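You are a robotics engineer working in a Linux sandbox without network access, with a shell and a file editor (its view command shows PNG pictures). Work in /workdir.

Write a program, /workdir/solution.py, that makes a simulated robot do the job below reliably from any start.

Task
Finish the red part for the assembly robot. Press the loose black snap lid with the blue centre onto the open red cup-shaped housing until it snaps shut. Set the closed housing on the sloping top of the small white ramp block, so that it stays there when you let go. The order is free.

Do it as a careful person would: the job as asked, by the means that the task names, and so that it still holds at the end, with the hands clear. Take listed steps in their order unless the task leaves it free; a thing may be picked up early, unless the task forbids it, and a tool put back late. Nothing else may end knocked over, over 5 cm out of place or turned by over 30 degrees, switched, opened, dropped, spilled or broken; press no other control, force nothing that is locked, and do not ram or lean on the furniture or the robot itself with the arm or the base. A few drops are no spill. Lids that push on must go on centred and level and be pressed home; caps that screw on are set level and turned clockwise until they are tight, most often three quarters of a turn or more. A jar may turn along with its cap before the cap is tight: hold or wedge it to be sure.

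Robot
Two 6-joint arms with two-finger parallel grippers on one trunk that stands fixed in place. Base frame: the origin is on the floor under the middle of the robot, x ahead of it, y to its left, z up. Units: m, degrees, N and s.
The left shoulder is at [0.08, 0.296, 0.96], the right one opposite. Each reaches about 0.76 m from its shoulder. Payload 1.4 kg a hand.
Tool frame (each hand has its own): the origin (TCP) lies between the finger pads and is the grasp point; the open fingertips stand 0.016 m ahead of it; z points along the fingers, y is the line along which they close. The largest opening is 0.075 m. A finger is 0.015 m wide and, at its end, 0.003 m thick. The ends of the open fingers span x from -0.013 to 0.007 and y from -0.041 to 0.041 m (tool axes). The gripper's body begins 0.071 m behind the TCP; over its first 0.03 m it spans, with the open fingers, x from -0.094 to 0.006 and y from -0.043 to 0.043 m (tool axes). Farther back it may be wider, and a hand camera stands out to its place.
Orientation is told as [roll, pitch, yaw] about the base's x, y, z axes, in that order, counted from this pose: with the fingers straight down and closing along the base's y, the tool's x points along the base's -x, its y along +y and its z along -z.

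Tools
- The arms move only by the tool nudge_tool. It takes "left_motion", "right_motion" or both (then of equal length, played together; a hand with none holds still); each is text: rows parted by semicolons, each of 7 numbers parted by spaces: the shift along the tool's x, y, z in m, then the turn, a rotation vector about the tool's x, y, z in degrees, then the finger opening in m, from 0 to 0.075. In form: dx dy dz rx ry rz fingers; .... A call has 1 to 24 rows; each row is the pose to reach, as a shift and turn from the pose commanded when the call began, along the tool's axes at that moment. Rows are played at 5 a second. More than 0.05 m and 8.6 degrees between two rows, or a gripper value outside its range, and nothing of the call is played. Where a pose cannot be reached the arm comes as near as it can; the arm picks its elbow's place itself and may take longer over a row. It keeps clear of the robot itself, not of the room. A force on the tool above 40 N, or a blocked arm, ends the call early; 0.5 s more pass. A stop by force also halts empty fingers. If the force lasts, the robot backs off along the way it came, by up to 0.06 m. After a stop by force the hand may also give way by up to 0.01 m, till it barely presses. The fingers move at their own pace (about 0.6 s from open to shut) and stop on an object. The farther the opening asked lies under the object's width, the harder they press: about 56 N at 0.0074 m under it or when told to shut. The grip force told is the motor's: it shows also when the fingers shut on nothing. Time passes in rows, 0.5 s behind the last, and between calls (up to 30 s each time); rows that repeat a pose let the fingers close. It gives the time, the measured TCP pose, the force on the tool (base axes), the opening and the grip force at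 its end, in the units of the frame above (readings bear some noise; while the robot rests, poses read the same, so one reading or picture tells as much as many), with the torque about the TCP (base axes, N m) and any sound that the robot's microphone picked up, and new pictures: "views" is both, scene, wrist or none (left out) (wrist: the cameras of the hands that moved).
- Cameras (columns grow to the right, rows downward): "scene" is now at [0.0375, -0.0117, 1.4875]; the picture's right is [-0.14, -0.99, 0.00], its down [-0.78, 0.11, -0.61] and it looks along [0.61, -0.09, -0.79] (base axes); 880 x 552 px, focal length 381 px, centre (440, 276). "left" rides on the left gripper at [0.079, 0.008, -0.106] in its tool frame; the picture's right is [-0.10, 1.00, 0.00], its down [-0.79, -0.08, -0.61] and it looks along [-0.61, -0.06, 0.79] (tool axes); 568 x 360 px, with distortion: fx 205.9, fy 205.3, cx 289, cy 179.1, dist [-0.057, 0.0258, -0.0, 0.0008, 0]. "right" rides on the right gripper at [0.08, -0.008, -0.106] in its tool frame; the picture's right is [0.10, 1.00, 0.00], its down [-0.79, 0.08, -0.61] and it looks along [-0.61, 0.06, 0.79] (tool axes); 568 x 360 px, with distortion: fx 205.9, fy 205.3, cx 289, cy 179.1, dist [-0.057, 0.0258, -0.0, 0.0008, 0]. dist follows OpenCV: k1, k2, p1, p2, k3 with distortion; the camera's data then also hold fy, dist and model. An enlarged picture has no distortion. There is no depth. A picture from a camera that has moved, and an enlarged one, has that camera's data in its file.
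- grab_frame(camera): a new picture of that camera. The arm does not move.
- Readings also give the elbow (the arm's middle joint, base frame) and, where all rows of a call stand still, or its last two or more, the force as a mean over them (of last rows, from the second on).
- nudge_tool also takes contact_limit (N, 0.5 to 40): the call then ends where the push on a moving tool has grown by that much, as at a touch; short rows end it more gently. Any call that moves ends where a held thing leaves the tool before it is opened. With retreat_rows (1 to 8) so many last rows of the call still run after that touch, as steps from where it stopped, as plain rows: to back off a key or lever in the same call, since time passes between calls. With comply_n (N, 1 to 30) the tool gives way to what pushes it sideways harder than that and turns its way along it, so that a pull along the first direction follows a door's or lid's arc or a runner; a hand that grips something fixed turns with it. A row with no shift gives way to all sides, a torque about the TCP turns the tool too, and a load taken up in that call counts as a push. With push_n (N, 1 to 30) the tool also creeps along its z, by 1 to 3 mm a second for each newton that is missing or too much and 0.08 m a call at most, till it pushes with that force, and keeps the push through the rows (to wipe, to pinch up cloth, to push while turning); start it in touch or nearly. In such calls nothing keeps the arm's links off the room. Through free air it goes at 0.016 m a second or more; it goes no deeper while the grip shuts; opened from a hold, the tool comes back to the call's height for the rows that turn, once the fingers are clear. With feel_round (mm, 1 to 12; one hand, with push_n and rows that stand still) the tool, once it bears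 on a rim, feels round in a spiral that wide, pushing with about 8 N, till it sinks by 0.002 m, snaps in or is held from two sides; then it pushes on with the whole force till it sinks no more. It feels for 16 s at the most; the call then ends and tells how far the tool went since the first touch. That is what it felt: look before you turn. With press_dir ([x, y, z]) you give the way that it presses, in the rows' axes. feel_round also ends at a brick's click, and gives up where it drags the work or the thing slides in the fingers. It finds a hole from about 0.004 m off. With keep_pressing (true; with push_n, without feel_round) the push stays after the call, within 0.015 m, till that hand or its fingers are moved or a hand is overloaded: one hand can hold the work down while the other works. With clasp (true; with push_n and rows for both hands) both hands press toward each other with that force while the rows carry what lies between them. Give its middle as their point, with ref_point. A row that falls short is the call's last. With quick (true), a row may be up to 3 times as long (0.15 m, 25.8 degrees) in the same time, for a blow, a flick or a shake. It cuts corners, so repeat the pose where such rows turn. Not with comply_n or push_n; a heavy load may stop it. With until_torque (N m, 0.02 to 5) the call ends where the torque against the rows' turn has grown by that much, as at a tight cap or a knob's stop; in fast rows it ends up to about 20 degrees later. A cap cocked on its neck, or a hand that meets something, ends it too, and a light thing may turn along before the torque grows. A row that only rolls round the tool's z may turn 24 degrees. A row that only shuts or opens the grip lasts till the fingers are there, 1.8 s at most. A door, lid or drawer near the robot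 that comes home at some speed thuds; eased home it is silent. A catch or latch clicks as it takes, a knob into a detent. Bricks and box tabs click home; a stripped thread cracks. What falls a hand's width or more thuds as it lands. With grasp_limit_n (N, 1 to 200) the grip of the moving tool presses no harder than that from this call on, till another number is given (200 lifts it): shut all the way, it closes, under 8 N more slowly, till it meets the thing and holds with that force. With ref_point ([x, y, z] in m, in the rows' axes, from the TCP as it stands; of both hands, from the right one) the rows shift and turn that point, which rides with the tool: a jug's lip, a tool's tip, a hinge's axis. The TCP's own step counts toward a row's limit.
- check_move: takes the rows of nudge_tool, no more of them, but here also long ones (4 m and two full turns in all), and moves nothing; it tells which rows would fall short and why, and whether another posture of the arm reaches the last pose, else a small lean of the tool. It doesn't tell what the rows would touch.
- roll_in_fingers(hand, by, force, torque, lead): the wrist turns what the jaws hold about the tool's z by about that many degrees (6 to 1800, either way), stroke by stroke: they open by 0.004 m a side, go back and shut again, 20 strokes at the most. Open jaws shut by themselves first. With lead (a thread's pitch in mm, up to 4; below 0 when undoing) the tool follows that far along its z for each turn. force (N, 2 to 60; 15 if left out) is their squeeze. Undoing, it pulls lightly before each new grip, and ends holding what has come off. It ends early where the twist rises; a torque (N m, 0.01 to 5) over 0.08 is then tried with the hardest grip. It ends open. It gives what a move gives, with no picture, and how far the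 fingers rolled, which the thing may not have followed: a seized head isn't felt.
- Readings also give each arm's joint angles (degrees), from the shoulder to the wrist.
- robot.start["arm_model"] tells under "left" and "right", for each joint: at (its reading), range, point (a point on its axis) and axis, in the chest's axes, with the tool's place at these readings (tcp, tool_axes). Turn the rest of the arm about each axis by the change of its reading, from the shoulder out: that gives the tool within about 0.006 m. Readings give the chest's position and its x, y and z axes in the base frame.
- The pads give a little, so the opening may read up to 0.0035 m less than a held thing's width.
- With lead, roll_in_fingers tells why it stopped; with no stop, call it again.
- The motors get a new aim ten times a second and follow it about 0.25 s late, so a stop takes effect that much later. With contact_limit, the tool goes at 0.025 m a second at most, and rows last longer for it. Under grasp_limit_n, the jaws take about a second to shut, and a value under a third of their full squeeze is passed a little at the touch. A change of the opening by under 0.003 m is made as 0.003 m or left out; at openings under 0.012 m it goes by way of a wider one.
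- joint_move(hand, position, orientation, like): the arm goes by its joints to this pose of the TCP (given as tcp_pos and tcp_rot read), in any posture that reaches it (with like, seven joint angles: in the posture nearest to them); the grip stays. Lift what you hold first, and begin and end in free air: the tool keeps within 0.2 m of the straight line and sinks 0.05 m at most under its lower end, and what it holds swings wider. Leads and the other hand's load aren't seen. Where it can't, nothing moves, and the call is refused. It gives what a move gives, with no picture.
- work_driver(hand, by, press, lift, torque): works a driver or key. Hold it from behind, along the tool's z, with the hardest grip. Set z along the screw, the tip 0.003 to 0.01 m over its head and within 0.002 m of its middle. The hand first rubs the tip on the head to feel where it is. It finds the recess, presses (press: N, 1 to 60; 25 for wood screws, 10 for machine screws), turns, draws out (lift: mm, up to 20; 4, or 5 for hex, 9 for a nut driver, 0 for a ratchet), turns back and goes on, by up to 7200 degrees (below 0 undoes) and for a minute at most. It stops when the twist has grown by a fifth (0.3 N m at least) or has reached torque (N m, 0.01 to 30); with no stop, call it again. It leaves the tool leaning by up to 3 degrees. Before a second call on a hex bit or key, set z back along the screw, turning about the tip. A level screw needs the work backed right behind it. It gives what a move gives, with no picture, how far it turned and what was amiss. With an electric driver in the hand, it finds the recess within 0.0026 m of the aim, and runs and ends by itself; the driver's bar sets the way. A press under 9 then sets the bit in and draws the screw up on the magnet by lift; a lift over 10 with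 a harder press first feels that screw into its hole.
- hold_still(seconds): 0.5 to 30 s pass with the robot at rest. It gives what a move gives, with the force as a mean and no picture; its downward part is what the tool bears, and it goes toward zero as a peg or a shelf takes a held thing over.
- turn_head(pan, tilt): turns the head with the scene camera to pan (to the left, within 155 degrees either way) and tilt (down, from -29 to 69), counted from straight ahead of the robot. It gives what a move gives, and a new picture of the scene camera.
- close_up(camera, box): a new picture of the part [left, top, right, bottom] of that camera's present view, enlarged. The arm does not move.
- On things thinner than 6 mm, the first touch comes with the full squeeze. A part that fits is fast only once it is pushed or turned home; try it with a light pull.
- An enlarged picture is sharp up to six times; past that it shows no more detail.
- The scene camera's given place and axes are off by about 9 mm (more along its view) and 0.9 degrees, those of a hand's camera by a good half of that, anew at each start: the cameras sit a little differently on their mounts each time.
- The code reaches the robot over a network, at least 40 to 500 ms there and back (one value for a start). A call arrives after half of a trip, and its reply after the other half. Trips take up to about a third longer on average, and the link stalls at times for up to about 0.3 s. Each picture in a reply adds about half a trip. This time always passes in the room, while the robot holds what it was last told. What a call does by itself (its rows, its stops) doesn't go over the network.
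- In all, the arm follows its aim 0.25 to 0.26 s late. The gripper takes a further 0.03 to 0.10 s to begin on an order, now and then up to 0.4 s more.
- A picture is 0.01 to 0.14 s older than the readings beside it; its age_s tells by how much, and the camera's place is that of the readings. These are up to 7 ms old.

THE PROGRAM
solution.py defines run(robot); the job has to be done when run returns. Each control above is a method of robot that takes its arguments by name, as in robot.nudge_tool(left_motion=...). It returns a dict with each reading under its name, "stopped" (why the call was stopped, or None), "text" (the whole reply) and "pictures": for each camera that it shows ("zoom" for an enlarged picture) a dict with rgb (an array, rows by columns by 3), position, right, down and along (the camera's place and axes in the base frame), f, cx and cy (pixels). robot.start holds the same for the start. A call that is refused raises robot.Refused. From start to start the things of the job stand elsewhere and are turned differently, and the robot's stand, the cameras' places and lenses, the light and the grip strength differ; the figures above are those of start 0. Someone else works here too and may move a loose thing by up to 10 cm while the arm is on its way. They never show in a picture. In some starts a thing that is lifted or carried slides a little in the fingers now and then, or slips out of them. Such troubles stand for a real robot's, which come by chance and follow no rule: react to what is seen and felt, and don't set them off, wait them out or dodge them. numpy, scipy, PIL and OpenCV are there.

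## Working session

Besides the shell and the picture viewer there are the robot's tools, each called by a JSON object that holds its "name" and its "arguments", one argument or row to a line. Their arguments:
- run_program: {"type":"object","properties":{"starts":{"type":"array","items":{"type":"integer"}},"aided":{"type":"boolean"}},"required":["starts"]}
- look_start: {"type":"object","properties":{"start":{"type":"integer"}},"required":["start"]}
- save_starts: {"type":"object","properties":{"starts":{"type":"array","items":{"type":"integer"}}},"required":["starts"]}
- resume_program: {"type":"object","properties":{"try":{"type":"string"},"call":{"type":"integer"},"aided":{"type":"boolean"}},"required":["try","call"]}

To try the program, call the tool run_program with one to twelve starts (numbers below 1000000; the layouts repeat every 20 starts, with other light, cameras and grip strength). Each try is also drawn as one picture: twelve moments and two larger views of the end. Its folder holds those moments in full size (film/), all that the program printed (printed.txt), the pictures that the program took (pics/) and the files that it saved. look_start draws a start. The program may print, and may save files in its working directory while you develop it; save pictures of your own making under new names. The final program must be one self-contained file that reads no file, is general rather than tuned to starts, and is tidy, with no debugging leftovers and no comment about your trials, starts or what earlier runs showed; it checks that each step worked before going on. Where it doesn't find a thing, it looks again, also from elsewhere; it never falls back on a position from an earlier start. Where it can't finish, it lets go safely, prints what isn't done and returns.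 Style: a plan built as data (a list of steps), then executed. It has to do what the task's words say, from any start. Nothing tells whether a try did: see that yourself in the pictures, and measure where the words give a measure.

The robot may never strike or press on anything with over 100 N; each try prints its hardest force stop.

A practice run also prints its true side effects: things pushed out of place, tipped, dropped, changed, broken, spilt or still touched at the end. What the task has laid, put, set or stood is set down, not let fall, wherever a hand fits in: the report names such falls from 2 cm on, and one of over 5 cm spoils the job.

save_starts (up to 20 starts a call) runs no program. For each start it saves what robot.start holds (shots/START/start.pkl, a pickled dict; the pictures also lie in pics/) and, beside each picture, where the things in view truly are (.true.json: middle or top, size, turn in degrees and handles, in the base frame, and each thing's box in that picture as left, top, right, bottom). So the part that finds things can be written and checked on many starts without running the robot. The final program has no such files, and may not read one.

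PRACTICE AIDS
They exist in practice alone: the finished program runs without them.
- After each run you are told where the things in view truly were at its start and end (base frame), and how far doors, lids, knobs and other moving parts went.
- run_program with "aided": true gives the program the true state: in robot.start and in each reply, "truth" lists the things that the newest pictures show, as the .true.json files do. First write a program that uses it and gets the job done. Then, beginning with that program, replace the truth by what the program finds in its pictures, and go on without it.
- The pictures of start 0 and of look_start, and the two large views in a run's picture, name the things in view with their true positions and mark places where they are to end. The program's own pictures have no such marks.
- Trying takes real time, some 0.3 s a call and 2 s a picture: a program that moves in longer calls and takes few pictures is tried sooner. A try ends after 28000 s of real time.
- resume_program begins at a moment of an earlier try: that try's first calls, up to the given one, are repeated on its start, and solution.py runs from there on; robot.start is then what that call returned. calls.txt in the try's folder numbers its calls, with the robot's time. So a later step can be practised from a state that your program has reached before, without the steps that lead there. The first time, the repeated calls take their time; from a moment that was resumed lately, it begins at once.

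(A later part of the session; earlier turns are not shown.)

```bash
cd /workdir && cat job.py
```

```text
# ---------------------------------------------------------------- choosing how to hold a part

SEAT = {HOUSING: Pose(UP * LID_HOME * MM), SPOT: Pose((0, 0, 0)),
        RAMP: Pose(MM * np.array([5.0, -4.0, ramp_top(5.0)]), turn((0, RAMP_SLOPE, 0)))}
SHORT_OF_LIP = Pose((-0.0105, 0, 0))
GRIP_HEIGHT = {LID: 0.0046, HOUSING: 0.011, CLOSED: 0.012}      # of the fingertips above the part's foot
TILTS = (28, 31, 25, 34, 22, 37, 40, 43, 46, 49, 53, 57)        # of the fingers against the part's axis
SWINGS = (0, 10, -10, 20, -20, 30, -30, 45, -45)                # of the hand about the part's axis
LEANS = {HOUSING: (0,), SPOT: (0,), RAMP: (0, 4, 8, 12, 16, 20)}    # of the load against its seat
SNAP_FORCE = 22.0
AMPLE_ROOM = 0.015
AMPLE_REACH, LEAST_REACH = 0.014, 0.002
PRESS_REACH = 0.006                                             # more reach to spare for pressing
DETOUR_COST = 2.5


def gaps(points, radii, others):
    """For each of the other parts, how near these balls come to it."""
    return [((pose.inverse() @ points @ shape.hull[:, :3].T + shape.hull[:, 3]).max(1) - radii).min()
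            for shape, pose in others]


def parts_but(places, part):
    return [(shape, pose) for shape, pose in places.items() if shape not in (part, SPOT)]


def stance(hand, place, grip, others, spare, force=0.0):
    """The best way round to hold a part at that place, with reach to spare: a cost, and the tool's pose or None."""
    arm, (points, radii) = hand.arm, hand_balls(READY)
    heading = arm.heading(place.p) - np.degrees(np.arctan2(-grip.R[0, 1], grip.R[1, 1]))
    options = []
    for swing in SWINGS:
        tool = Pose(place.p, turn_onto(UP, place.axis) @ turn(UP * (heading + swing))) @ grip
        rooms = np.array(gaps(tool @ points, radii, others) + [(tool @ points[-1])[2] - radii[-1] - BENCH_Z])
        if rooms.min() > 0:
            options.append((abs(swing) / 15 + 400 * np.maximum(AMPLE_ROOM - rooms, 0).sum(), tool))
    for cost, tool in sorted(options, key=lambda option: option[0])[:4]:
        joints = hand.joints_for(tool.shifted(arm.outward(place.p) * spare + UP * 0.015))
        if joints is not None and arm.stray(joints, arm.lag_for(joints, tool.R @ TIP, -UP * force)) < LONGEST_LAG:
            return cost, tool
    return np.inf, None


def seating(hand, part, onto, places, grip, spare, force=0.0):
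    """The same on the part's seat. On a far ramp it may come down leaning, on the near edge of its foot."""
    seat = places[onto] @ (SEAT[onto] @ SHORT_OF_LIP if onto is RAMP else SEAT[onto])
    spare = spare + PRESS_REACH * (onto is HOUSING)
    for lean in LEANS[onto]:
        leaning = Pose(seat.p + seat.axis * FLANGE_RADIUS * MM * np.sin(np.radians(lean)),
                       turn(np.cross(hand.arm.outward(seat.p), UP) * lean) @ seat.R)
        cost, tool = stance(hand, leaning, grip, parts_but(places, part), spare, force)
        if tool:
            return cost + lean / 4, tool
    return np.inf, None


def grasp_for(hand, part, onto, places, spare_here, spare_there):
    """The grasp that suits both the part's place and its seat: a cost, and the tool's pose or None."""
    best, force = (np.inf, None), SNAP_FORCE * (onto is HOUSING)
    for tilt in TILTS:
        bias = abs(tilt - TILTS[0]) / (4 if onto is HOUSING else 8)
        if bias < best[0]:
            R = tool_turn(0, tilt)
            grip = Pose(UP * GRIP_HEIGHT[part] - R @ TIP, R)
            cost, tool = stance(hand, places[part], grip, parts_but(places, part), spare_here)
            if tool:
                cost += bias + seating(hand, part, onto, places, grip, spare_there, force)[0]
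            if cost < best[0]:
                best = cost, tool
    return best


# ---------------------------------------------------------------- the job

Step = namedtuple("Step", "action hand part onto")

ROUNDS = 10
TRAVEL_HEIGHT = 0.075
CARRY_HEIGHT = {LID: 0.038, HOUSING: 0.02, CLOSED: 0.02}
GRIP_SLACK = {LID: 0.0012, HOUSING: 0.003, CLOSED: 0.003}
LANDING = {HOUSING: (0.0014, 0.0012, 0.0037), RAMP: (0.0022, 0.001, 0.003)}    # off centre, aimed gap, widest gap
HEAD_AIMS = ((5, 50), (25, 50), (-20, 50), (5, 62))
PUSHES = (8, 6, 2, 2, 2, 2, 2, 2)
HOME_GAP = 0.0009


class Job:
    def __init__(self, robot):
        self.robot = robot
        self.head = Eye(robot)
        self.hands = [Hand(robot, side) for side in ("left", "right")]
        self.places = {}
        self.snapped = False
        self.spare = AMPLE_REACH
        self.aim = None

    @property
    def body(self):
        return CLOSED if self.snapped else HOUSING

    def on_ramp(self):
        if CLOSED not in self.places or RAMP not in self.places:
            return False
        seat, housing = self.places[RAMP] @ SEAT[RAMP], self.places[CLOSED]
        return np.linalg.norm(housing.p - seat.p) < 0.015 and angle_between(housing.axis, seat.axis) < 10

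    # -------- looking

    def viewpoints(self):
        for pan, tilt in HEAD_AIMS:
            self.head.whole = self.head.take(self.robot.turn_head(pan=pan, tilt=tilt))
            yield self.head
        self.robot.turn_head(pan=HEAD_AIMS[0][0], tilt=HEAD_AIMS[0][1])
        for hand in self.hands:
            for heading in (10, -30):
                hand.travel(hand.arm.station(heading, 0.34, 10))
                hand.overview()
                yield hand
            self.park(hand)

    def survey(self):
        """Parks the arms and finds the parts, from one viewpoint after another."""
        wanted = (RAMP, CLOSED) if self.snapped else (RAMP, HOUSING, LID)
        earlier, self.places = self.places, {}
        for hand in self.hands:
            self.park(hand)
        for eye in self.viewpoints():
            for part in wanted:
                if part not in self.places:
                    self.find(eye, part, earlier.get(part))
            if len(self.places) == len(wanted):
                for hand in self.hands:
                    self.park(hand)
                self.head.overview()
                return
        missing = " and the ".join(NAME[part] for part in wanted if part not in self.places)
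        self.places = {part: pose for part, pose in earlier.items() if part is RAMP}
        raise Trouble(f"the {missing} cannot be seen")

    def find(self, eye, part, earlier):
        """Looks closely at each likely place; the height of what a part stands on gives its range."""
        guesses, middle = patches(eye.whole, part)[:4], UP * PATCH[part][1]
        if part is RAMP and earlier and all(np.linalg.norm(guess.p - earlier.p) > 0.03 for guess in guesses):
            guesses.append(Pose((*earlier.p[:2], BENCH_Z)))
        under = {LID: HOUSING, CLOSED: RAMP}.get(part)
        if under in self.places:
            on_top = self.places[under] @ SEAT[under]
            shown = eye.whole.at_height(eye.whole.project(on_top @ middle), BENCH_Z + middle[2])
            guesses = [on_top if np.linalg.norm((guess.p - shown)[:2]) < 0.03 else guess for guess in guesses]
        best = GOOD_FIT[part]
        for guess in guesses:
            view = eye.close_up(guess @ part.cloud, 0.03)
            seen, share = eye.spot(view, part, guess, 0.03, any_turn=part is RAMP)
            if share >= best:
                place = view.at_height(view.project(seen.p), guess.p[2])
                best, self.places[part] = share, Pose(place, turn_onto(seen.axis, guess.axis) @ seen.R)

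    def hiding(self, hand, part):
        """The parts that may stand in front of this one, as the hand's camera sees them."""
        def distance(pose):
            return np.linalg.norm(pose.p - hand.whole.pose.p)

        things = [(shape, pose) for shape, pose in parts_but(self.places, part)
                  if shape is not hand.load and 0.06 < distance(pose) < distance(self.places[part]) - 0.03]
        return things + ([(hand.load, hand.pose @ hand.held)] if hand.load else [])

    def refind(self, hand, part, radius, view=None):
        guess = self.places[part]
        view = view or hand.close_up(guess @ part.cloud, radius)
        seen, share = hand.spot(view, part, guess, radius, self.hiding(hand, part))
        if share < GOOD_FIT[part]:
            raise Trouble(f"the {NAME[part]} is not where it was")
        self.places[part] = hand.level_by(seen, guess.axis)

    def arrive(self, hand, part):
        """Takes the first close looks at a part; what the estimate was off by, the others are off by too."""
        guess = self.places[part]
        for radius in (0.035, 0.012):
            self.refind(hand, part, radius)
        error = self.places[part].p - guess.p
        if np.linalg.norm(error) > 0.04 or abs(error[2]) > 0.022:
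            raise Trouble(f"the {NAME[part]} has been moved")
        for other in self.places:
            if other is not part:
                self.places[other] = self.places[other].shifted(error)

    def check_load(self, hand, view=None):
        """Sees how the load sits in the fingers now."""
        shape, guess = LID_TOP if hand.load is LID else hand.load, hand.pose @ hand.held
        seen, share = hand.spot(view or hand.close_up(guess @ shape.cloud, 0.008), shape, guess, 0.008)
        if share < FAIR_FIT:
            raise Trouble(f"the {NAME[hand.load]} has shifted in the fingers")
        hand.held = hand.pose.inverse() @ seen

    def sight(self, hand, onto):
        """How far the load is from where it is to come down, from one picture of both."""
        points = np.vstack([self.places[onto] @ onto.cloud, hand.pose @ hand.held @ hand.load.cloud])
        view = hand.close_up(points, 0.005)
        self.check_load(hand, view)
        self.refind(hand, onto, 0.008, view)
        DBGSIGHT(self, hand, onto)
        return (hand.pose @ hand.held).p - (self.places[onto] @ self.aim).p

    # -------- planning

    def transfer(self, part, onto, places, spare):
        """The cost of taking a part to its seat, and that transfer with the best hand for it."""
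        costs = [grasp_for(hand, part, onto, places, spare, spare)[0] + 10 * hand.arm.reach(places[onto].p)
                 for hand in self.hands]
        return min(costs), (self.hands[np.argmin(costs)], part, onto)

    def route(self, places, spare):
        """The cost and the list of the transfers that finish the job from these places."""
        legs = [self.transfer(CLOSED, RAMP, {CLOSED: places[self.body], RAMP: places[RAMP]}, spare)]
        if not self.snapped:
            legs.insert(0, self.transfer(LID, HOUSING, places, spare))
        return sum(cost for cost, _ in legs), [move for _, move in legs]

    def free_spots(self, hands):
        """Bare places on the bench, well clear of the parts, the handiest for these hands first."""
        others = parts_but(self.places, None)
        spots = [spot for spot in bare_places(self.head.whole)
                 if all(np.linalg.norm(spot.p - pose.p) > 0.09 for _, pose in others)]
        return sorted(spots, key=lambda spot: max(hand.arm.reach(spot.p) for hand in hands))

    def best_route(self, spare):
        """Straight, or after the housing or the lid has been moved to where both hands reach it well."""
        cost, moves = self.route(self.places, spare)
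        spots = self.free_spots(self.hands)[:8]
        for part in (CLOSED,) if self.snapped else (HOUSING, LID):
            for spot in spots:
                rest_cost, rest = self.route({**self.places, part: spot}, spare)
                if rest_cost + DETOUR_COST < cost:
                    first_cost, first = self.transfer(part, SPOT, {**self.places, SPOT: spot}, spare)
                    if first_cost < np.inf:
                        cost, moves, self.places[SPOT] = rest_cost + DETOUR_COST, [first, *rest], spot
                if rest_cost < np.inf:
                    break
        return moves if cost < np.inf else None

    def clearing(self, part):
        """A transfer that only takes this part to a free spot."""
        for spot in self.free_spots(self.hands)[:8]:
            self.places[SPOT] = spot
            cost, move = self.transfer(part, SPOT, self.places, LEAST_REACH)
            if cost < np.inf:
                return [move]
        return None

    def plan(self):
        """The steps to take next."""
        if self.on_ramp():
            return []
        if not self.snapped and np.linalg.norm((self.places[LID].p - self.places[HOUSING].p)[:2]) < 0.038:
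            moves = self.clearing(LID)
        else:
            moves = self.best_route(self.spare) or self.best_route(LEAST_REACH) or self.clearing(self.body)
        if not moves:
            raise Trouble("the parts are out of reach")
        finish = {SPOT: self.set_down, HOUSING: self.press_home, RAMP: self.set_on_ramp}
        return [Step(action, hand, part, onto) for hand, part, onto in moves
                for action in (self.pick, finish[onto], self.review)]

    # -------- moves that the steps share

    def rise(self, hand):
        short = BENCH_Z + TRAVEL_HEIGHT - hand.tip[2]
        if short > 0.008:
            hand.travel(hand.pose.shifted(UP * short))

    def park(self, hand):
        home = hand.arm.station(40, 0.25, 0)
        if np.linalg.norm(home.p - hand.pose.p) > 0.03:
            self.rise(hand)
            hand.opening = WIDE
            hand.travel(home)

    def reachable(self, tool, part):
        if not tool:
            self.spare += 0.005
            raise Trouble(f"the {NAME[part]} is hard to reach")
        return tool

    def seated(self, hand, onto):
        """The tool's pose with the load on its seat; that is the aim from now on."""
        tools = (seating(hand, hand.load, onto, self.places, hand.held.inverse(), spare)[1]
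                 for spare in (AMPLE_REACH / 2, LEAST_REACH))
        tool = self.reachable(next(filter(None, tools), None), onto)
        self.aim = self.places[onto].inverse() @ tool @ hand.held
        DBGSAY("AIM", NAME[onto], "lean", round(angle_between(self.aim.axis, SEAT[onto].axis), 1))
        return tool

    def carry(self, hand, onto, rise):
        """Takes the load to above its seat, as low as the parts on the way allow."""
        goal, others = self.seated(hand, onto).shifted(UP * rise), parts_but(self.places, hand.load)
        points, radii = hand_balls(hand.width)
        foot = hand.held @ hand.load.cloud[::6]
        points, radii = np.vstack([points, foot]), np.r_[radii, np.zeros(len(foot))]
        for height in self.places[RAMP].p[2] + np.arange(CARRY_HEIGHT[hand.load], 0.07, 0.005):
            start, end = (pose.shifted(UP * max(height - (pose @ hand.held).p[2], least))
                          for pose, least in ((hand.pose, 0.012), (goal, 0.0)))
            way = [start.toward(end, part) for part in np.linspace(0, 1, 15)]
            if all(min(gaps(pose @ points, radii, others)) > 0.01 for pose in way):
                break
        hand.travel(start, stride=0.012)
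        self.check_load(hand)
        hand.travel(end, stride=0.02)
        self.check_load(hand)

    def landings(self, hand, onto):
        """Lowers the load to its seat, anew after each miss; yields the gap whenever it is there and centred."""
        off_centre, aimed_gap, widest_gap = LANDING[onto]
        self.arrive(hand, onto)
        hand.travel(self.seated(hand, onto).shifted(UP * 0.018), stride=0.012)
        self.sight(hand, onto)
        for _ in range(20):
            self.seated(hand, onto)
            aim = self.places[onto] @ self.aim
            R = turn_onto((hand.pose @ hand.held).axis, aim.axis) @ hand.pose.R
            hand.go(Pose(aim.p + UP * 0.01 - R @ hand.held.p, R), near=0.003, stride=0.01)
            miss = self.sight(hand, onto)
            for _ in range(5):
                if np.linalg.norm(miss[:2]) > off_centre:
                    break
                if miss[2] < widest_gap:
                    yield miss[2]
                else:
                    hand.sink(miss[2] - aimed_gap)
                miss = self.sight(hand, onto)
            if miss[2] < 0.006:
                hand.sink(-0.007)
                self.sight(hand, onto)
        raise Trouble(f"the {NAME[hand.load]} does not come down on the middle of the {NAME[onto]}")

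    def push(self, hand):
        """Presses the lid harder and harder, as far as the arm can; tells whether it has snapped home."""
        point, pushed = (hand.pose @ hand.held).p, 0.0
        hand.sounds.clear()
        try:
            for force in PUSHES:
                more = hand.arm.lag_for(hand.joints, point - hand.pose.p, -UP * force)
                if hand.heard("snap") or hand.arm.stray(hand.joints, hand.lag + more) > LONGEST_LAG:
                    break
                hand.lean_on(point, -UP * force)
                pushed += force
            hand.lean_on(point, UP * pushed)
        finally:
            self.snapped = hand.heard("snap")
        DBGSAY("PUSH", pushed, self.snapped)
        return self.snapped

    def holds_fast(self, hand):
        """Tries the lid with a light pull: the housing comes along if it has snapped home."""
        height = hand.pose.p[2]
        hand.sink(-0.012)
        self.places[HOUSING] = self.places[HOUSING].shifted(UP * (hand.pose.p[2] - height) / 2)
        self.snapped = self.sight(hand, HOUSING)[2] < 2 * HOME_GAP and hand.pose.p[2] > height + 0.005
        if self.snapped:
            hand.touch_down()
        return self.snapped

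    def release(self, hand, part, place):
        """Opens the fingers, draws them back, and sees that the part has stayed."""
        self.places[part] = place
        hand.ease()
        hand.set_fingers(READY)
        hand.travel(hand.pose.shifted(-0.04 * hand.pose.axis), stride=0.012)
        self.refind(hand, part, 0.015)

    # -------- the steps

    def pick(self, hand, part, onto):
        def grasp():
            return self.reachable(grasp_for(hand, part, onto, self.places, LEAST_REACH, self.spare)[1]
                                  or grasp_for(hand, part, onto, self.places, LEAST_REACH, LEAST_REACH)[1], part)

        over = part.cloud[:, 2].max() - GRIP_HEIGHT[part]
        if not hand.knows_camera:
            hand.learn_camera()
        hand.travel(grasp().shifted(UP * (over + 0.045)))
        self.arrive(hand, part)
        grip = self.places[part].inverse() @ grasp()
        hand.opening = READY
        hand.travel(self.places[part] @ grip.shifted(UP * (over + 0.012)), stride=0.015)
        self.refind(hand, part, 0.015)
        hand.go(self.places[part] @ grip.shifted(UP * 0.004), stride=0.01)
        for _ in range(10):
            self.refind(hand, part, 0.008)
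            miss = self.places[part] @ (UP * GRIP_HEIGHT[part]) - hand.tip
            DBGSAY("GRIPMISS", (miss * 1000).round(1))
            if np.linalg.norm(miss[:2]) < 0.002 and abs(miss[2]) < GRIP_SLACK[part]:
                break
            hand.creep(miss, least=np.array([0.001, 0.8 * GRIP_SLACK[part], 0.001]))
        else:
            raise Trouble(f"the fingers do not settle round the {NAME[part]}")
        hand.set_fingers(SHUT)
        if not hand.grips:
            raise Trouble(f"the fingers missed the {NAME[part]}")
        hand.load, hand.held = part, hand.pose.inverse() @ self.places[part]
        self.check_load(hand)

    def set_down(self, hand, part, onto):
        self.carry(hand, onto, 0.018)
        hand.touch_down()
        self.check_load(hand)
        self.release(hand, part, Pose((hand.pose @ hand.held).p))

    def press_home(self, hand, part, onto):
        self.carry(hand, onto, 0.02)
        for gap in self.landings(hand, onto):
            if self.push(hand) or (gap < HOME_GAP and self.holds_fast(hand)):
                break
        DBGSIGHT2(self, hand, onto, 'AFTER')
        del self.places[LID], self.places[HOUSING]
        self.release(hand, CLOSED, Pose((hand.pose @ hand.held).p - SEAT[HOUSING].p))

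    def set_on_ramp(self, hand, part, onto):
        self.carry(hand, onto, 0.03)
        next(self.landings(hand, onto))
        self.release(hand, part, self.places[onto] @ SEAT[onto])
        DBGSAY("ONRAMP", (((self.places[RAMP] @ SEAT[RAMP]).inverse() @ self.places[CLOSED].p) * 1000).round(1))
        if not self.on_ramp():
            raise Trouble("the closed housing has not stayed on the ramp")

    def review(self, hand, part, onto):
        """With the hands clear, sees that everything stands where the plan has it."""
        expected = self.places
        self.survey()
        for thing, pose in self.places.items():
            DBGSAY("REVIEW", NAME[thing], ((pose.p - expected[thing].p) * 1000).round(0))
            if np.linalg.norm((pose.p - expected[thing].p)[:2]) > 0.04:
                raise Trouble(f"the {NAME[thing]} has been moved")
        if onto is RAMP and not self.on_ramp():
            raise Trouble("the closed housing has not stayed on the ramp")

    # -------- after a failed step

    def put_aside(self, hand):
        hand.ease()
        self.head.overview()
        for spot in self.free_spots([hand]):
            self.places[SPOT] = Pose((*spot.p[:2], self.places[RAMP].p[2]))
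            if seating(hand, hand.load, SPOT, self.places, hand.held.inverse(), AMPLE_REACH)[1]:
                return self.set_down(hand, hand.load, SPOT)

    def let_go(self, hand):
        """Puts down whatever the hand still holds, on a free spot if there is one, and opens the fingers."""
        if hand.load is LID and self.snapped:
            hand.load = None
        for _ in range(2):
            if hand.load and hand.grips:
                with suppress(Trouble):
                    self.put_aside(hand)
        if hand.load and hand.grips:
            hand.touch_down()
        hand.load = None
        if hand.opening == SHUT and hand.width > 0.005:
            hand.ease()
            hand.set_fingers(READY)


def run(robot):
    job = Job(robot)
    for _ in range(ROUNDS):
        try:
            for hand in job.hands:
                job.let_go(hand)
            job.survey()
            plan = job.plan()
            DBGSAY("PLAN", [(s.hand.name[0], NAME.get(s.part), NAME.get(s.onto)) for s in plan[::3]])
            for action, hand, part, onto in plan:
                DBGSAY("STEP", action.__name__, hand.name, NAME.get(part), NAME.get(onto))
                action(hand, part, onto)
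            if job.on_ramp():
                print("Done: the lid is snapped shut and the closed housing stands on the ramp.")
                return
        except (Trouble, robot.Refused) as trouble:
            DBGSAY("TROUBLE", trouble)
            print(f"A step failed: {trouble}.")
    for hand in job.hands:
        with suppress(Trouble, robot.Refused):
            job.let_go(hand)
            job.park(hand)
    print("Not done:", "the closed housing is not seen to stand on the ramp." if job.snapped
          else "the lid is not snapped shut, and the housing is not on the ramp.")
```

```bash
cd /workdir && cat vis.py parts.py
```

```text
"""Snaps the lid onto the red housing and sets the closed housing on the ramp block.

The head camera finds the parts, a plan is made as a list of steps, and each step is steered and checked
by the hand's own camera. When a step fails, the robot lets go safely, looks again and plans anew.
"""
from collections import namedtuple
from contextlib import suppress

import cv2
import numpy as np
from scipy.optimize import least_squares
from scipy.spatial import ConvexHull
from scipy.spatial.transform import Rotation

UP = np.array([0.0, 0.0, 1.0])
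MM = 0.001


# ---------------------------------------------------------------- geometry

def unit(v):
    return v / (np.linalg.norm(v, axis=-1, keepdims=True) + 1e-12)


def turn(degrees):
    return cv2.Rodrigues(np.radians(np.asarray(degrees, float)))[0]


def turn_of(matrix):
    return Rotation.from_matrix(matrix).as_rotvec(degrees=True)


def angle_between(a, b):
    return np.degrees(np.arctan2(np.linalg.norm(np.cross(a, b)), a @ b))


def turn_onto(a, b):
    """The smallest rotation that takes direction a to direction b."""
    axis = np.cross(a, b)
    return turn(axis / (np.linalg.norm(axis) + 1e-12) * angle_between(a, b))


class Pose:
    def __init__(self, p, R=None):
        self.p = np.array(p, float)
        self.R = np.eye(3) if R is None else np.array(R, float)

    def __matmul__(self, other):
        if isinstance(other, Pose):
            return Pose(self.p + self.R @ other.p, self.R @ other.R)
        return np.asarray(other) @ self.R.T + self.p

    def inverse(self):
        return Pose(-self.R.T @ self.p, self.R.T)

    def shifted(self, by):
        return Pose(self.p + by, self.R)

    def toward(self, other, part):
        return Pose(self.p + part * (other.p - self.p), turn(part * turn_of(other.R @ self.R.T)) @ self.R)

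    @property
    def axis(self):
        return self.R[:, 2]


# ---------------------------------------------------------------- finding shapes in pictures

class View:
    """A picture together with its camera."""

    def __init__(self, picture):
        self.rgb = cv2.GaussianBlur(np.asarray(picture["rgb"], np.float32), (0, 0), 0.8)
        axes = np.column_stack([picture[k] for k in ("right", "down", "along")])
        self.pose = Pose(picture["position"], Rotation.from_matrix(axes).as_matrix())
        self.focal = np.array([picture["f"], picture.get("fy", picture["f"])], float)
        self.centre = np.array([picture["cx"], picture["cy"]], float) - 0.5
        self.radial = np.asarray(picture.get("dist", (0, 0)), float)[:2]
        self.size = np.array(self.rgb.shape[1::-1])

    def stretch(self, xy):
        r2 = np.minimum((xy ** 2).sum(-1, keepdims=True), 4.0)
        return 1 + self.radial[0] * r2 + self.radial[1] * r2 ** 2

    def project(self, points):
        local = (points - self.pose.p) @ self.pose.R
        xy = local[..., :2] / np.maximum(local[..., 2:], MM)
        return xy * self.stretch(xy) * self.focal + self.centre

    def ray(self, pixel):
        xy = bent = (np.asarray(pixel, float) - self.centre) / self.focal
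        for _ in range(8):
            xy = bent / self.stretch(xy)
        return unit(np.append(xy, np.ones_like(xy[..., :1]), -1)) @ self.pose.R.T

    def at_height(self, pixel, z):
        ray = self.ray(pixel)
        return self.pose.p + ray * (z - self.pose.p[2]) / min(ray[2], -0.01)

    def scale(self, point):
        """Pixels for a metre at that point."""
        return self.focal[0] / max((point - self.pose.p) @ self.pose.axis, 0.01)

    def shows(self, pixels, margin=0):
        return ((pixels >= margin) & (pixels <= self.size - 1 - margin)).all(-1)

    def sample(self, pixels):
        x, y = np.moveaxis(pixels.astype(np.float32), -1, 0)
        return cv2.remap(self.rgb, x, y, cv2.INTER_LINEAR, borderMode=cv2.BORDER_REPLICATE)


def feature(name, rgb):
    """How red, blue or pale (less like wood) a colour is; "shade" and "any" give channels that may go either way."""
    r, g, b = np.moveaxis(rgb, -1, 0)
    if name == "red":
        return (r - g) / (r + g + 20)
    if name == "blue":
        return (b - r) / (b + r + 60)
    if name == "pale":
        return np.log((b + 12) / (r + 12))
    shade = np.log(r + g + 40)
    return shade[..., None] if name == "shade" else np.stack([shade, 1.5 * feature("pale", rgb)], -1)


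def rings(*profile):
    """Points of a turned piece, from (radius, height) pairs in mm."""
    a = np.linspace(0, 2 * np.pi, 120, endpoint=False)
    return MM * np.vstack([np.c_[r * np.cos(a), r * np.sin(a), np.full_like(a, h)] for r, h in profile])


def outline(view, pose, cloud, count):
    """Evenly spread points on the outline of a convex piece, their outward normals, and the outline."""
    pixels = view.project(pose @ cloud)
    a = cv2.convexHull(pixels.astype(np.float32), returnPoints=False).ravel()
    b = np.roll(a, -1)
    steps = pixels[b] - pixels[a]
    lengths = np.linalg.norm(steps, axis=1) + 1e-9
    ends = np.cumsum(lengths)
    along = (np.arange(count) + 0.5) * ends[-1] / count
    k = np.searchsorted(ends, along)
    rest = ((ends[k] - along) / lengths[k])[:, None]
    normals = steps[k, ::-1] * (1, -1) / lengths[k, None]
    return cloud[a[k]] * rest + cloud[b[k]] * (1 - rest), normals, pixels[a].astype(np.float32)


def cover(view, cloud, pose):
    return cv2.convexHull(view.project(pose @ cloud).astype(np.float32))


def within(polygon, pixels, margin=0.0):
    return np.array([cv2.pointPolygonTest(polygon, (float(u), float(v)), True) > -margin
                     for u, v in pixels], bool)


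class Turned:
    """A turned part: convex pieces, each with the picture feature that falls off at its outline."""

    freedom = np.array([1, 1, 0])

    def __init__(self, *pieces, mark=None, above=-1.0):
        self.pieces, self.mark, self.above = pieces, mark, above * MM
        self.cloud = np.vstack([cloud for _, cloud, _ in pieces])
        self.hull = ConvexHull(self.cloud).equations

    def edges(self, view, pose):
        lines = [outline(view, pose, cloud, count) for _, cloud, count in self.pieces]
        for (kind, _, _), line in zip(self.pieces, lines):
            points, normals, _ = line
            keep = points[:, 2] > self.above
            for other in lines:
                if other is not line:
                    keep &= ~within(other[2], view.project(pose @ points), 1.0)
            yield kind, points[keep], normals[keep]
        if self.mark is not None:
            yield "blue", *outline(view, pose, self.mark, 100)[:2]


class Block:
    """A flat-sided part made of convex pieces, each given by its edges (pairs of corners in mm)."""

    freedom = np.array([1, 1, 1])

    def __init__(self, *pieces):
        pieces = [MM * np.array(piece, float) for piece in pieces]
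        self.corners = [piece.reshape(-1, 3) for piece in pieces]
        self.faces = [ConvexHull(corners).equations for corners in self.corners]
        self.cloud = np.vstack(pieces).reshape(-1, 3)
        self.hull = ConvexHull(self.cloud).equations
        points, tangents = [], []
        for a, b in np.vstack(pieces):
            count = int(np.linalg.norm(b - a) / (2.5 * MM))
            points += [a + (b - a) * (n + 0.5) / count for n in range(count)]
            tangents += [unit(b - a)] * count
        self.points, self.tangents = np.array(points), np.array(tangents)

    def edges(self, view, pose):
        toward = unit(pose.inverse() @ view.pose.p - self.points)
        seen = np.ones(len(self.points), bool)
        for faces in self.faces:
            depth = -(self.points @ faces[:, :3].T + faces[:, 3]) - 0.3 * MM
            rate = toward @ faces[:, :3].T
            reached = depth / np.where(rate == 0, 1e-9, rate)
            enters = np.where(rate < 0, reached, 0).max(1).clip(0)
            leaves = np.where(rate >= 0, reached, np.inf).min(1)
            seen &= enters >= leaves
        points = self.points[seen]
        pixels = view.project(pose @ points)
        steps = view.project(pose @ (points + self.tangents[seen] * MM)) - pixels
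        normals = unit(steps[:, ::-1] * (1, -1))
        outlines = [cover(view, corners, pose) for corners in self.corners]
        ahead, behind = (~np.any([within(polygon, pixels + normals * way * view.scale(pose.p) * 0.1 * MM)
                                  for polygon in outlines], axis=0) for way in (1, -1))
        rim = ahead | behind
        yield "pale", points[rim], np.where(ahead[:, None], normals, -normals)[rim]
        yield "shade", points[~rim], normals[~rim]


def find_edges(view, kind, pixels, normals, reach):
    """For each point the offset along its normal to the best edge nearby, and that edge's strength."""
    offsets = np.arange(-reach - 4, reach + 5.0)
    line = pixels[:, None] + offsets[:, None] * normals[:, None]
    tangents = (normals[:, ::-1] * (1, -1))[:, None]
    colours = np.mean([view.sample(line + k * tangents) for k in (-2, 0, 2)], axis=0)
    change = np.linalg.norm(colours[:, :-2] - colours[:, 2:], axis=2)
    level = feature(kind, colours)
    drop = level[:, :-2] - level[:, 2:]
    if drop.ndim == 3:
        drop = np.linalg.norm(drop, axis=2)
    offsets, rows = offsets[1:-1], np.arange(len(pixels))
    nearness = (1 - 0.5 * (offsets / reach) ** 2) * (np.abs(offsets) <= reach)
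    rough = np.clip(np.argmax(np.sqrt(np.maximum(drop, 0) * change) * nearness, axis=1), 3, len(offsets) - 4)
    best = rough + np.argmax([change[rows, rough + k] for k in range(-2, 3)], axis=0) - 2
    before, peak, after = (change[rows, best + k] for k in (-1, 0, 1))
    fine = 0.5 * (before - after) / np.minimum(before - 2 * peak + after, -1e-9)
    return offsets[best] + np.clip(fine, -1, 1), drop[rows, rough] * (peak >= np.maximum(before, after))


EDGE_STRENGTH = {"red": 0.05, "blue": 0.025, "pale": 0.02, "shade": 0.03, "any": 0.03}


def fit(view, shape, guess, lean=5.0, reaches=(3, 2, 1.2, 0.8, 0.8), covers=()):
    """Moves the shape's edges onto the picture's. Gives the pose and the share of edges found."""
    pose, share = guess, 0.0
    leeway = 0.05 * np.linalg.norm(guess.p - view.pose.p)
    for reach_mm in reaches:
        scale = view.scale(pose.p) * MM
        reach = int(np.clip(round(reach_mm * scale), 3, 45))
        found = []
        for kind, points, normals in shape.edges(view, pose):
            pixels = view.project(pose @ points)
            keep = view.shows(pixels, 4)
            for polygon in covers:
                keep &= ~within(polygon, pixels, scale)
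            if keep.any():
                offsets, strength = find_edges(view, kind, pixels[keep], normals[keep], reach)
                found.append((points[keep], normals[keep], offsets, strength / EDGE_STRENGTH[kind]))
        if sum(len(f[0]) for f in found) < 30:
            return pose, 0.0
        points, normals, offsets, strength = (np.concatenate(column) for column in zip(*found))
        targets = view.project(pose @ points) + normals * offsets[:, None]
        weights = np.clip(strength - 0.5, 0, 1)
        spread = max(0.6, reach / 6)
        start = pose

        def moved(x):
            return Pose(start.p + x[:3] * MM, start.R @ turn(x[3:] * shape.freedom))

        def misses(x):
            return ((view.project(moved(x) @ points) - targets) * normals).sum(1)

        def residuals(x):
            off = misses(x) / spread
            robust = np.sign(off) * np.sqrt(np.log1p(off ** 2))
            pose = moved(x)
            return np.r_[0.5 * weights * robust, (pose.axis - guess.axis) / np.radians(lean), x[5] / 20,
                         (pose.p - guess.p) / leeway]

        x = least_squares(residuals, np.zeros(6), method="lm", max_nfev=200).x
        pose = moved(x)
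        share = np.mean((np.abs(misses(x)) < max(1.5, 0.4 * scale)) & (strength > 1))
    return pose, share


def search(view, shape, guesses, radius, keep=3):
    """Slides each guess across the picture and gives the placings whose edges match best."""
    shrink = min(1.0, 1 / (view.scale(guesses[0].p) * MM))
    small = cv2.resize(view.rgb, None, fx=shrink, fy=shrink, interpolation=cv2.INTER_AREA)
    half = int(radius * view.scale(guesses[0].p) * shrink) + 1
    maps, results = {}, []

    def edge_map(kind, sector):
        if (kind, sector) not in maps:
            level = feature(kind, small)
            dx, dy = (cv2.Sobel(level, cv2.CV_32F, *order).reshape(level.shape) / 8 for order in ((1, 0), (0, 1)))
            c, s = np.cos(sector * np.pi / 8), np.sin(sector * np.pi / 8)
            across, along = -(dx * c + dy * s), np.abs(dy * c - dx * s)
            if level.ndim == 3:
                across, along = np.linalg.norm(across, axis=2), np.linalg.norm(along, axis=2)
            match = np.clip((across - along) / (1.5 * EDGE_STRENGTH[kind]), 0, 1).astype(np.float32)
            maps[kind, sector] = np.pad(cv2.GaussianBlur(match, (0, 0), 1.0), 2 * half)
        return maps[kind, sector]

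    for guess in guesses:
        total, count = np.zeros((2 * half + 1,) * 2, np.float32), 0
        for kind, points, normals in shape.edges(view, guess):
            cells = np.rint((view.project(guess @ points) + 0.5) * shrink - 0.5).astype(int) + half
            sectors = np.rint(np.arctan2(normals[:, 1], normals[:, 0]) * 8 / np.pi).astype(int) % 16
            count += len(points)
            for (u, v), sector in zip(cells, sectors):
                window = edge_map(kind, sector)[v:v + 2 * half + 1, u:u + 2 * half + 1]
                if min(u, v) >= 0 and window.shape == total.shape:
                    total += window
        _, score, _, best = cv2.minMaxLoc(total)
        middle = guess @ shape.cloud.mean(0)
        ray = view.ray(view.project(middle) + (np.array(best) - half) / shrink)
        there = view.pose.p + ray * ((middle - view.pose.p) @ view.pose.axis) / (ray @ view.pose.axis)
        results.append((score / max(count, 1), guess.shifted(there - middle)))
    return [pose for _, pose in sorted(results, key=lambda result: -result[0])[:keep]]


# ---------------------------------------------------------------- the parts (mm, origin under the middle)

BENCH_Z = 0.92
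RAMP_SLOPE = 22.0


def ramp_top(x):
    return 21.4 - x * np.tan(np.radians(RAMP_SLOPE))


def ramp_shape():
    def across(x, z, end=24.8):
        return (x, -24.8, z), (x, end, z)

    def along(y, above):
        return (-27, y, ramp_top(-27) + above), (27, y, ramp_top(27) + above)

    def uprights(corners, low, high):
        return [((x, y, low(x)), (x, y, high(x))) for x, y in corners]

    corners = [(a * x, b * y) for x, y in ((31, 24.8), (29.8, 26)) for a in (-1, 1) for b in (-1, 1)]
    wedge = [across(31, 0), across(-31, 0), ((-29.8, 26, 0), (29.8, 26, 0)), ((-29.8, -26, 0), (29.8, -26, 0)),
             across(-31, 31.2), across(-28.8, ramp_top(-28.8)), across(27.2, ramp_top(27.2), 23.6),
             along(-26, -1.1), along(-24.9, 0), along(23.6, 0),
             *uprights(corners, lambda x: 0, lambda x: ramp_top(x) - 2.7)]
    lip = [across(31, 13.5), across(27.9, 14.7, 23.6),
           *uprights([(x, y) for x in (27.2, 31) for y in (-24.8, 24.8)], lambda x: 8, lambda x: 9)]
    rail = [along(26, 2.6), along(23.7, 2.4),
            *uprights([(x, y) for x in (-27, 27) for y in (23.6, 26)], lambda x: ramp_top(x) - 2, ramp_top)]
    return Block(wedge, lip, rail)


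def lid_shapes(height):
    disc = rings((19.91, height + 4.13), (19.91, height + 9.23), (19.35, height + 9.95))
    return ("any", disc, 140), rings((8.96, height + 10.25))


LID_HOME = 22.1
FLANGE_RADIUS = 22.6
FLANGE = ("red", rings((FLANGE_RADIUS, 0), (FLANGE_RADIUS, 2.8)), 140)
(DISC, CENTRE), (SHUT_DISC, SHUT_CENTRE) = lid_shapes(0), lid_shapes(LID_HOME)
HOUSING = Turned(FLANGE, ("red", rings((19.72, 2.8), (19.87, 24.3), (17.75, 26.57)), 140))
CLOSED = Turned(FLANGE, ("red", rings((19.72, 2.8), (19.87, 24.3)), 140), SHUT_DISC, mark=SHUT_CENTRE)
LID = Turned(DISC, mark=CENTRE)
LID_TOP = Turned(DISC, mark=CENTRE, above=4.5)
RAMP = ramp_shape()
SPOT = "spot"

NAME = {HOUSING: "housing", CLOSED: "closed housing", LID: "lid", RAMP: "ramp", SPOT: "free spot"}
SURE_FIT = {HOUSING: 0.85, CLOSED: 0.8, LID: 0.8, LID_TOP: 0.8, RAMP: 0.8}
GOOD_FIT = {HOUSING: 0.5, CLOSED: 0.6, LID: 0.6, RAMP: 0.5}
FAIR_FIT = 0.4
PATCH = {HOUSING: ("red", 0.013, 300, 3500), CLOSED: ("red", 0.008, 200, 3500),      # colour, height, mm²
         LID: ("blue", 0.01, 40, 500), RAMP: ("pale", 0.02, 700, 6500)}
ABOVE_WOOD = {"red": 0.22, "blue": 0.33, "pale": 0.16}


def colours_at(view, points):
    pixels = view.project(points)
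    pixels = np.rint(pixels[view.shows(pixels)]).astype(int)
    return view.rgb[pixels[:, 1], pixels[:, 0]]


def wood_colour(view):
    samples = colours_at(view, np.array([(x, y, BENCH_Z) for x in np.linspace(0.4, 0.65, 12)
                                         for y in np.linspace(-0.25, 0.3, 24)]))
    if len(samples) < 10:
        samples = view.rgb.reshape(-1, 3)
    return np.median(samples[samples.sum(1) >= np.median(samples.sum(1))], axis=0)


def unlike_wood(kind, colours, wood):
    return feature(kind, colours) > feature(kind, wood) + ABOVE_WOOD[kind]


def patches(view, shape):
    """Places on the bench where a patch of the part's colour and rough size shows."""
    kind, height, least, most = PATCH[shape]
    wood = wood_colour(view)
    mask = unlike_wood(kind, view.rgb, wood)
    if shape is RAMP:
        mask &= view.rgb.sum(2) > 0.6 * wood.sum()
    _, _, stats, middles = cv2.connectedComponentsWithStats(mask.astype(np.uint8))
    found = []
    for area, middle in zip(stats[1:, cv2.CC_STAT_AREA], middles[1:]):
        place = view.at_height(middle, BENCH_Z + height)
        if least < area / (view.scale(place) * MM) ** 2 < most and 0.25 < place[0] < 0.73 and abs(place[1]) < 0.55:
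            found.append(Pose(place - UP * height))
    return sorted(found, key=lambda pose: np.linalg.norm(pose.p[:2] - (0.48, 0.05)))


def bare_places(view):
    """Places on the near part of the bench with nothing but wood around them."""
    wood, disc = wood_colour(view), rings(*((radius, 0) for radius in range(10, 61, 10)))
    for x in np.arange(0.38, 0.55, 0.02):
        for y in np.arange(-0.26, 0.27, 0.02):
            place = Pose((x, y, BENCH_Z))
            colours = colours_at(view, place @ disc)
            taken = unlike_wood("red", colours, wood) | unlike_wood("pale", colours, wood)
            if len(colours) == len(disc) and taken.mean() < 0.02:
                yield place


def locate(view, shape, guess, radius, lean, any_turn=False, covers=()):
    """The part's pose near the guess and the share of its edges that were found."""
    fits = [] if any_turn else [fit(view, shape, guess, lean, covers=covers)]
    if fits and fits[0][1] >= SURE_FIT[shape]:
        return fits[0]
    sight = guess.p - view.pose.p
    depths = (0,) if np.linalg.norm(sight) > 0.4 else (-0.016, -0.008, 0, 0.008, 0.016)
    yaws = range(0, 360, 8) if any_turn else (-5, 0, 5) if shape is RAMP else (0,)
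    guesses = [Pose(guess.p + unit(sight) * depth, guess.R @ turn(UP * yaw)) for depth in depths for yaw in yaws]
    starts = search(view, shape, guesses, radius, keep=4 if shape is RAMP else 2)
    fits += [fit(view, shape, start, lean, covers=covers) for start in starts]
    return max(fits, key=lambda result: result[1])
```

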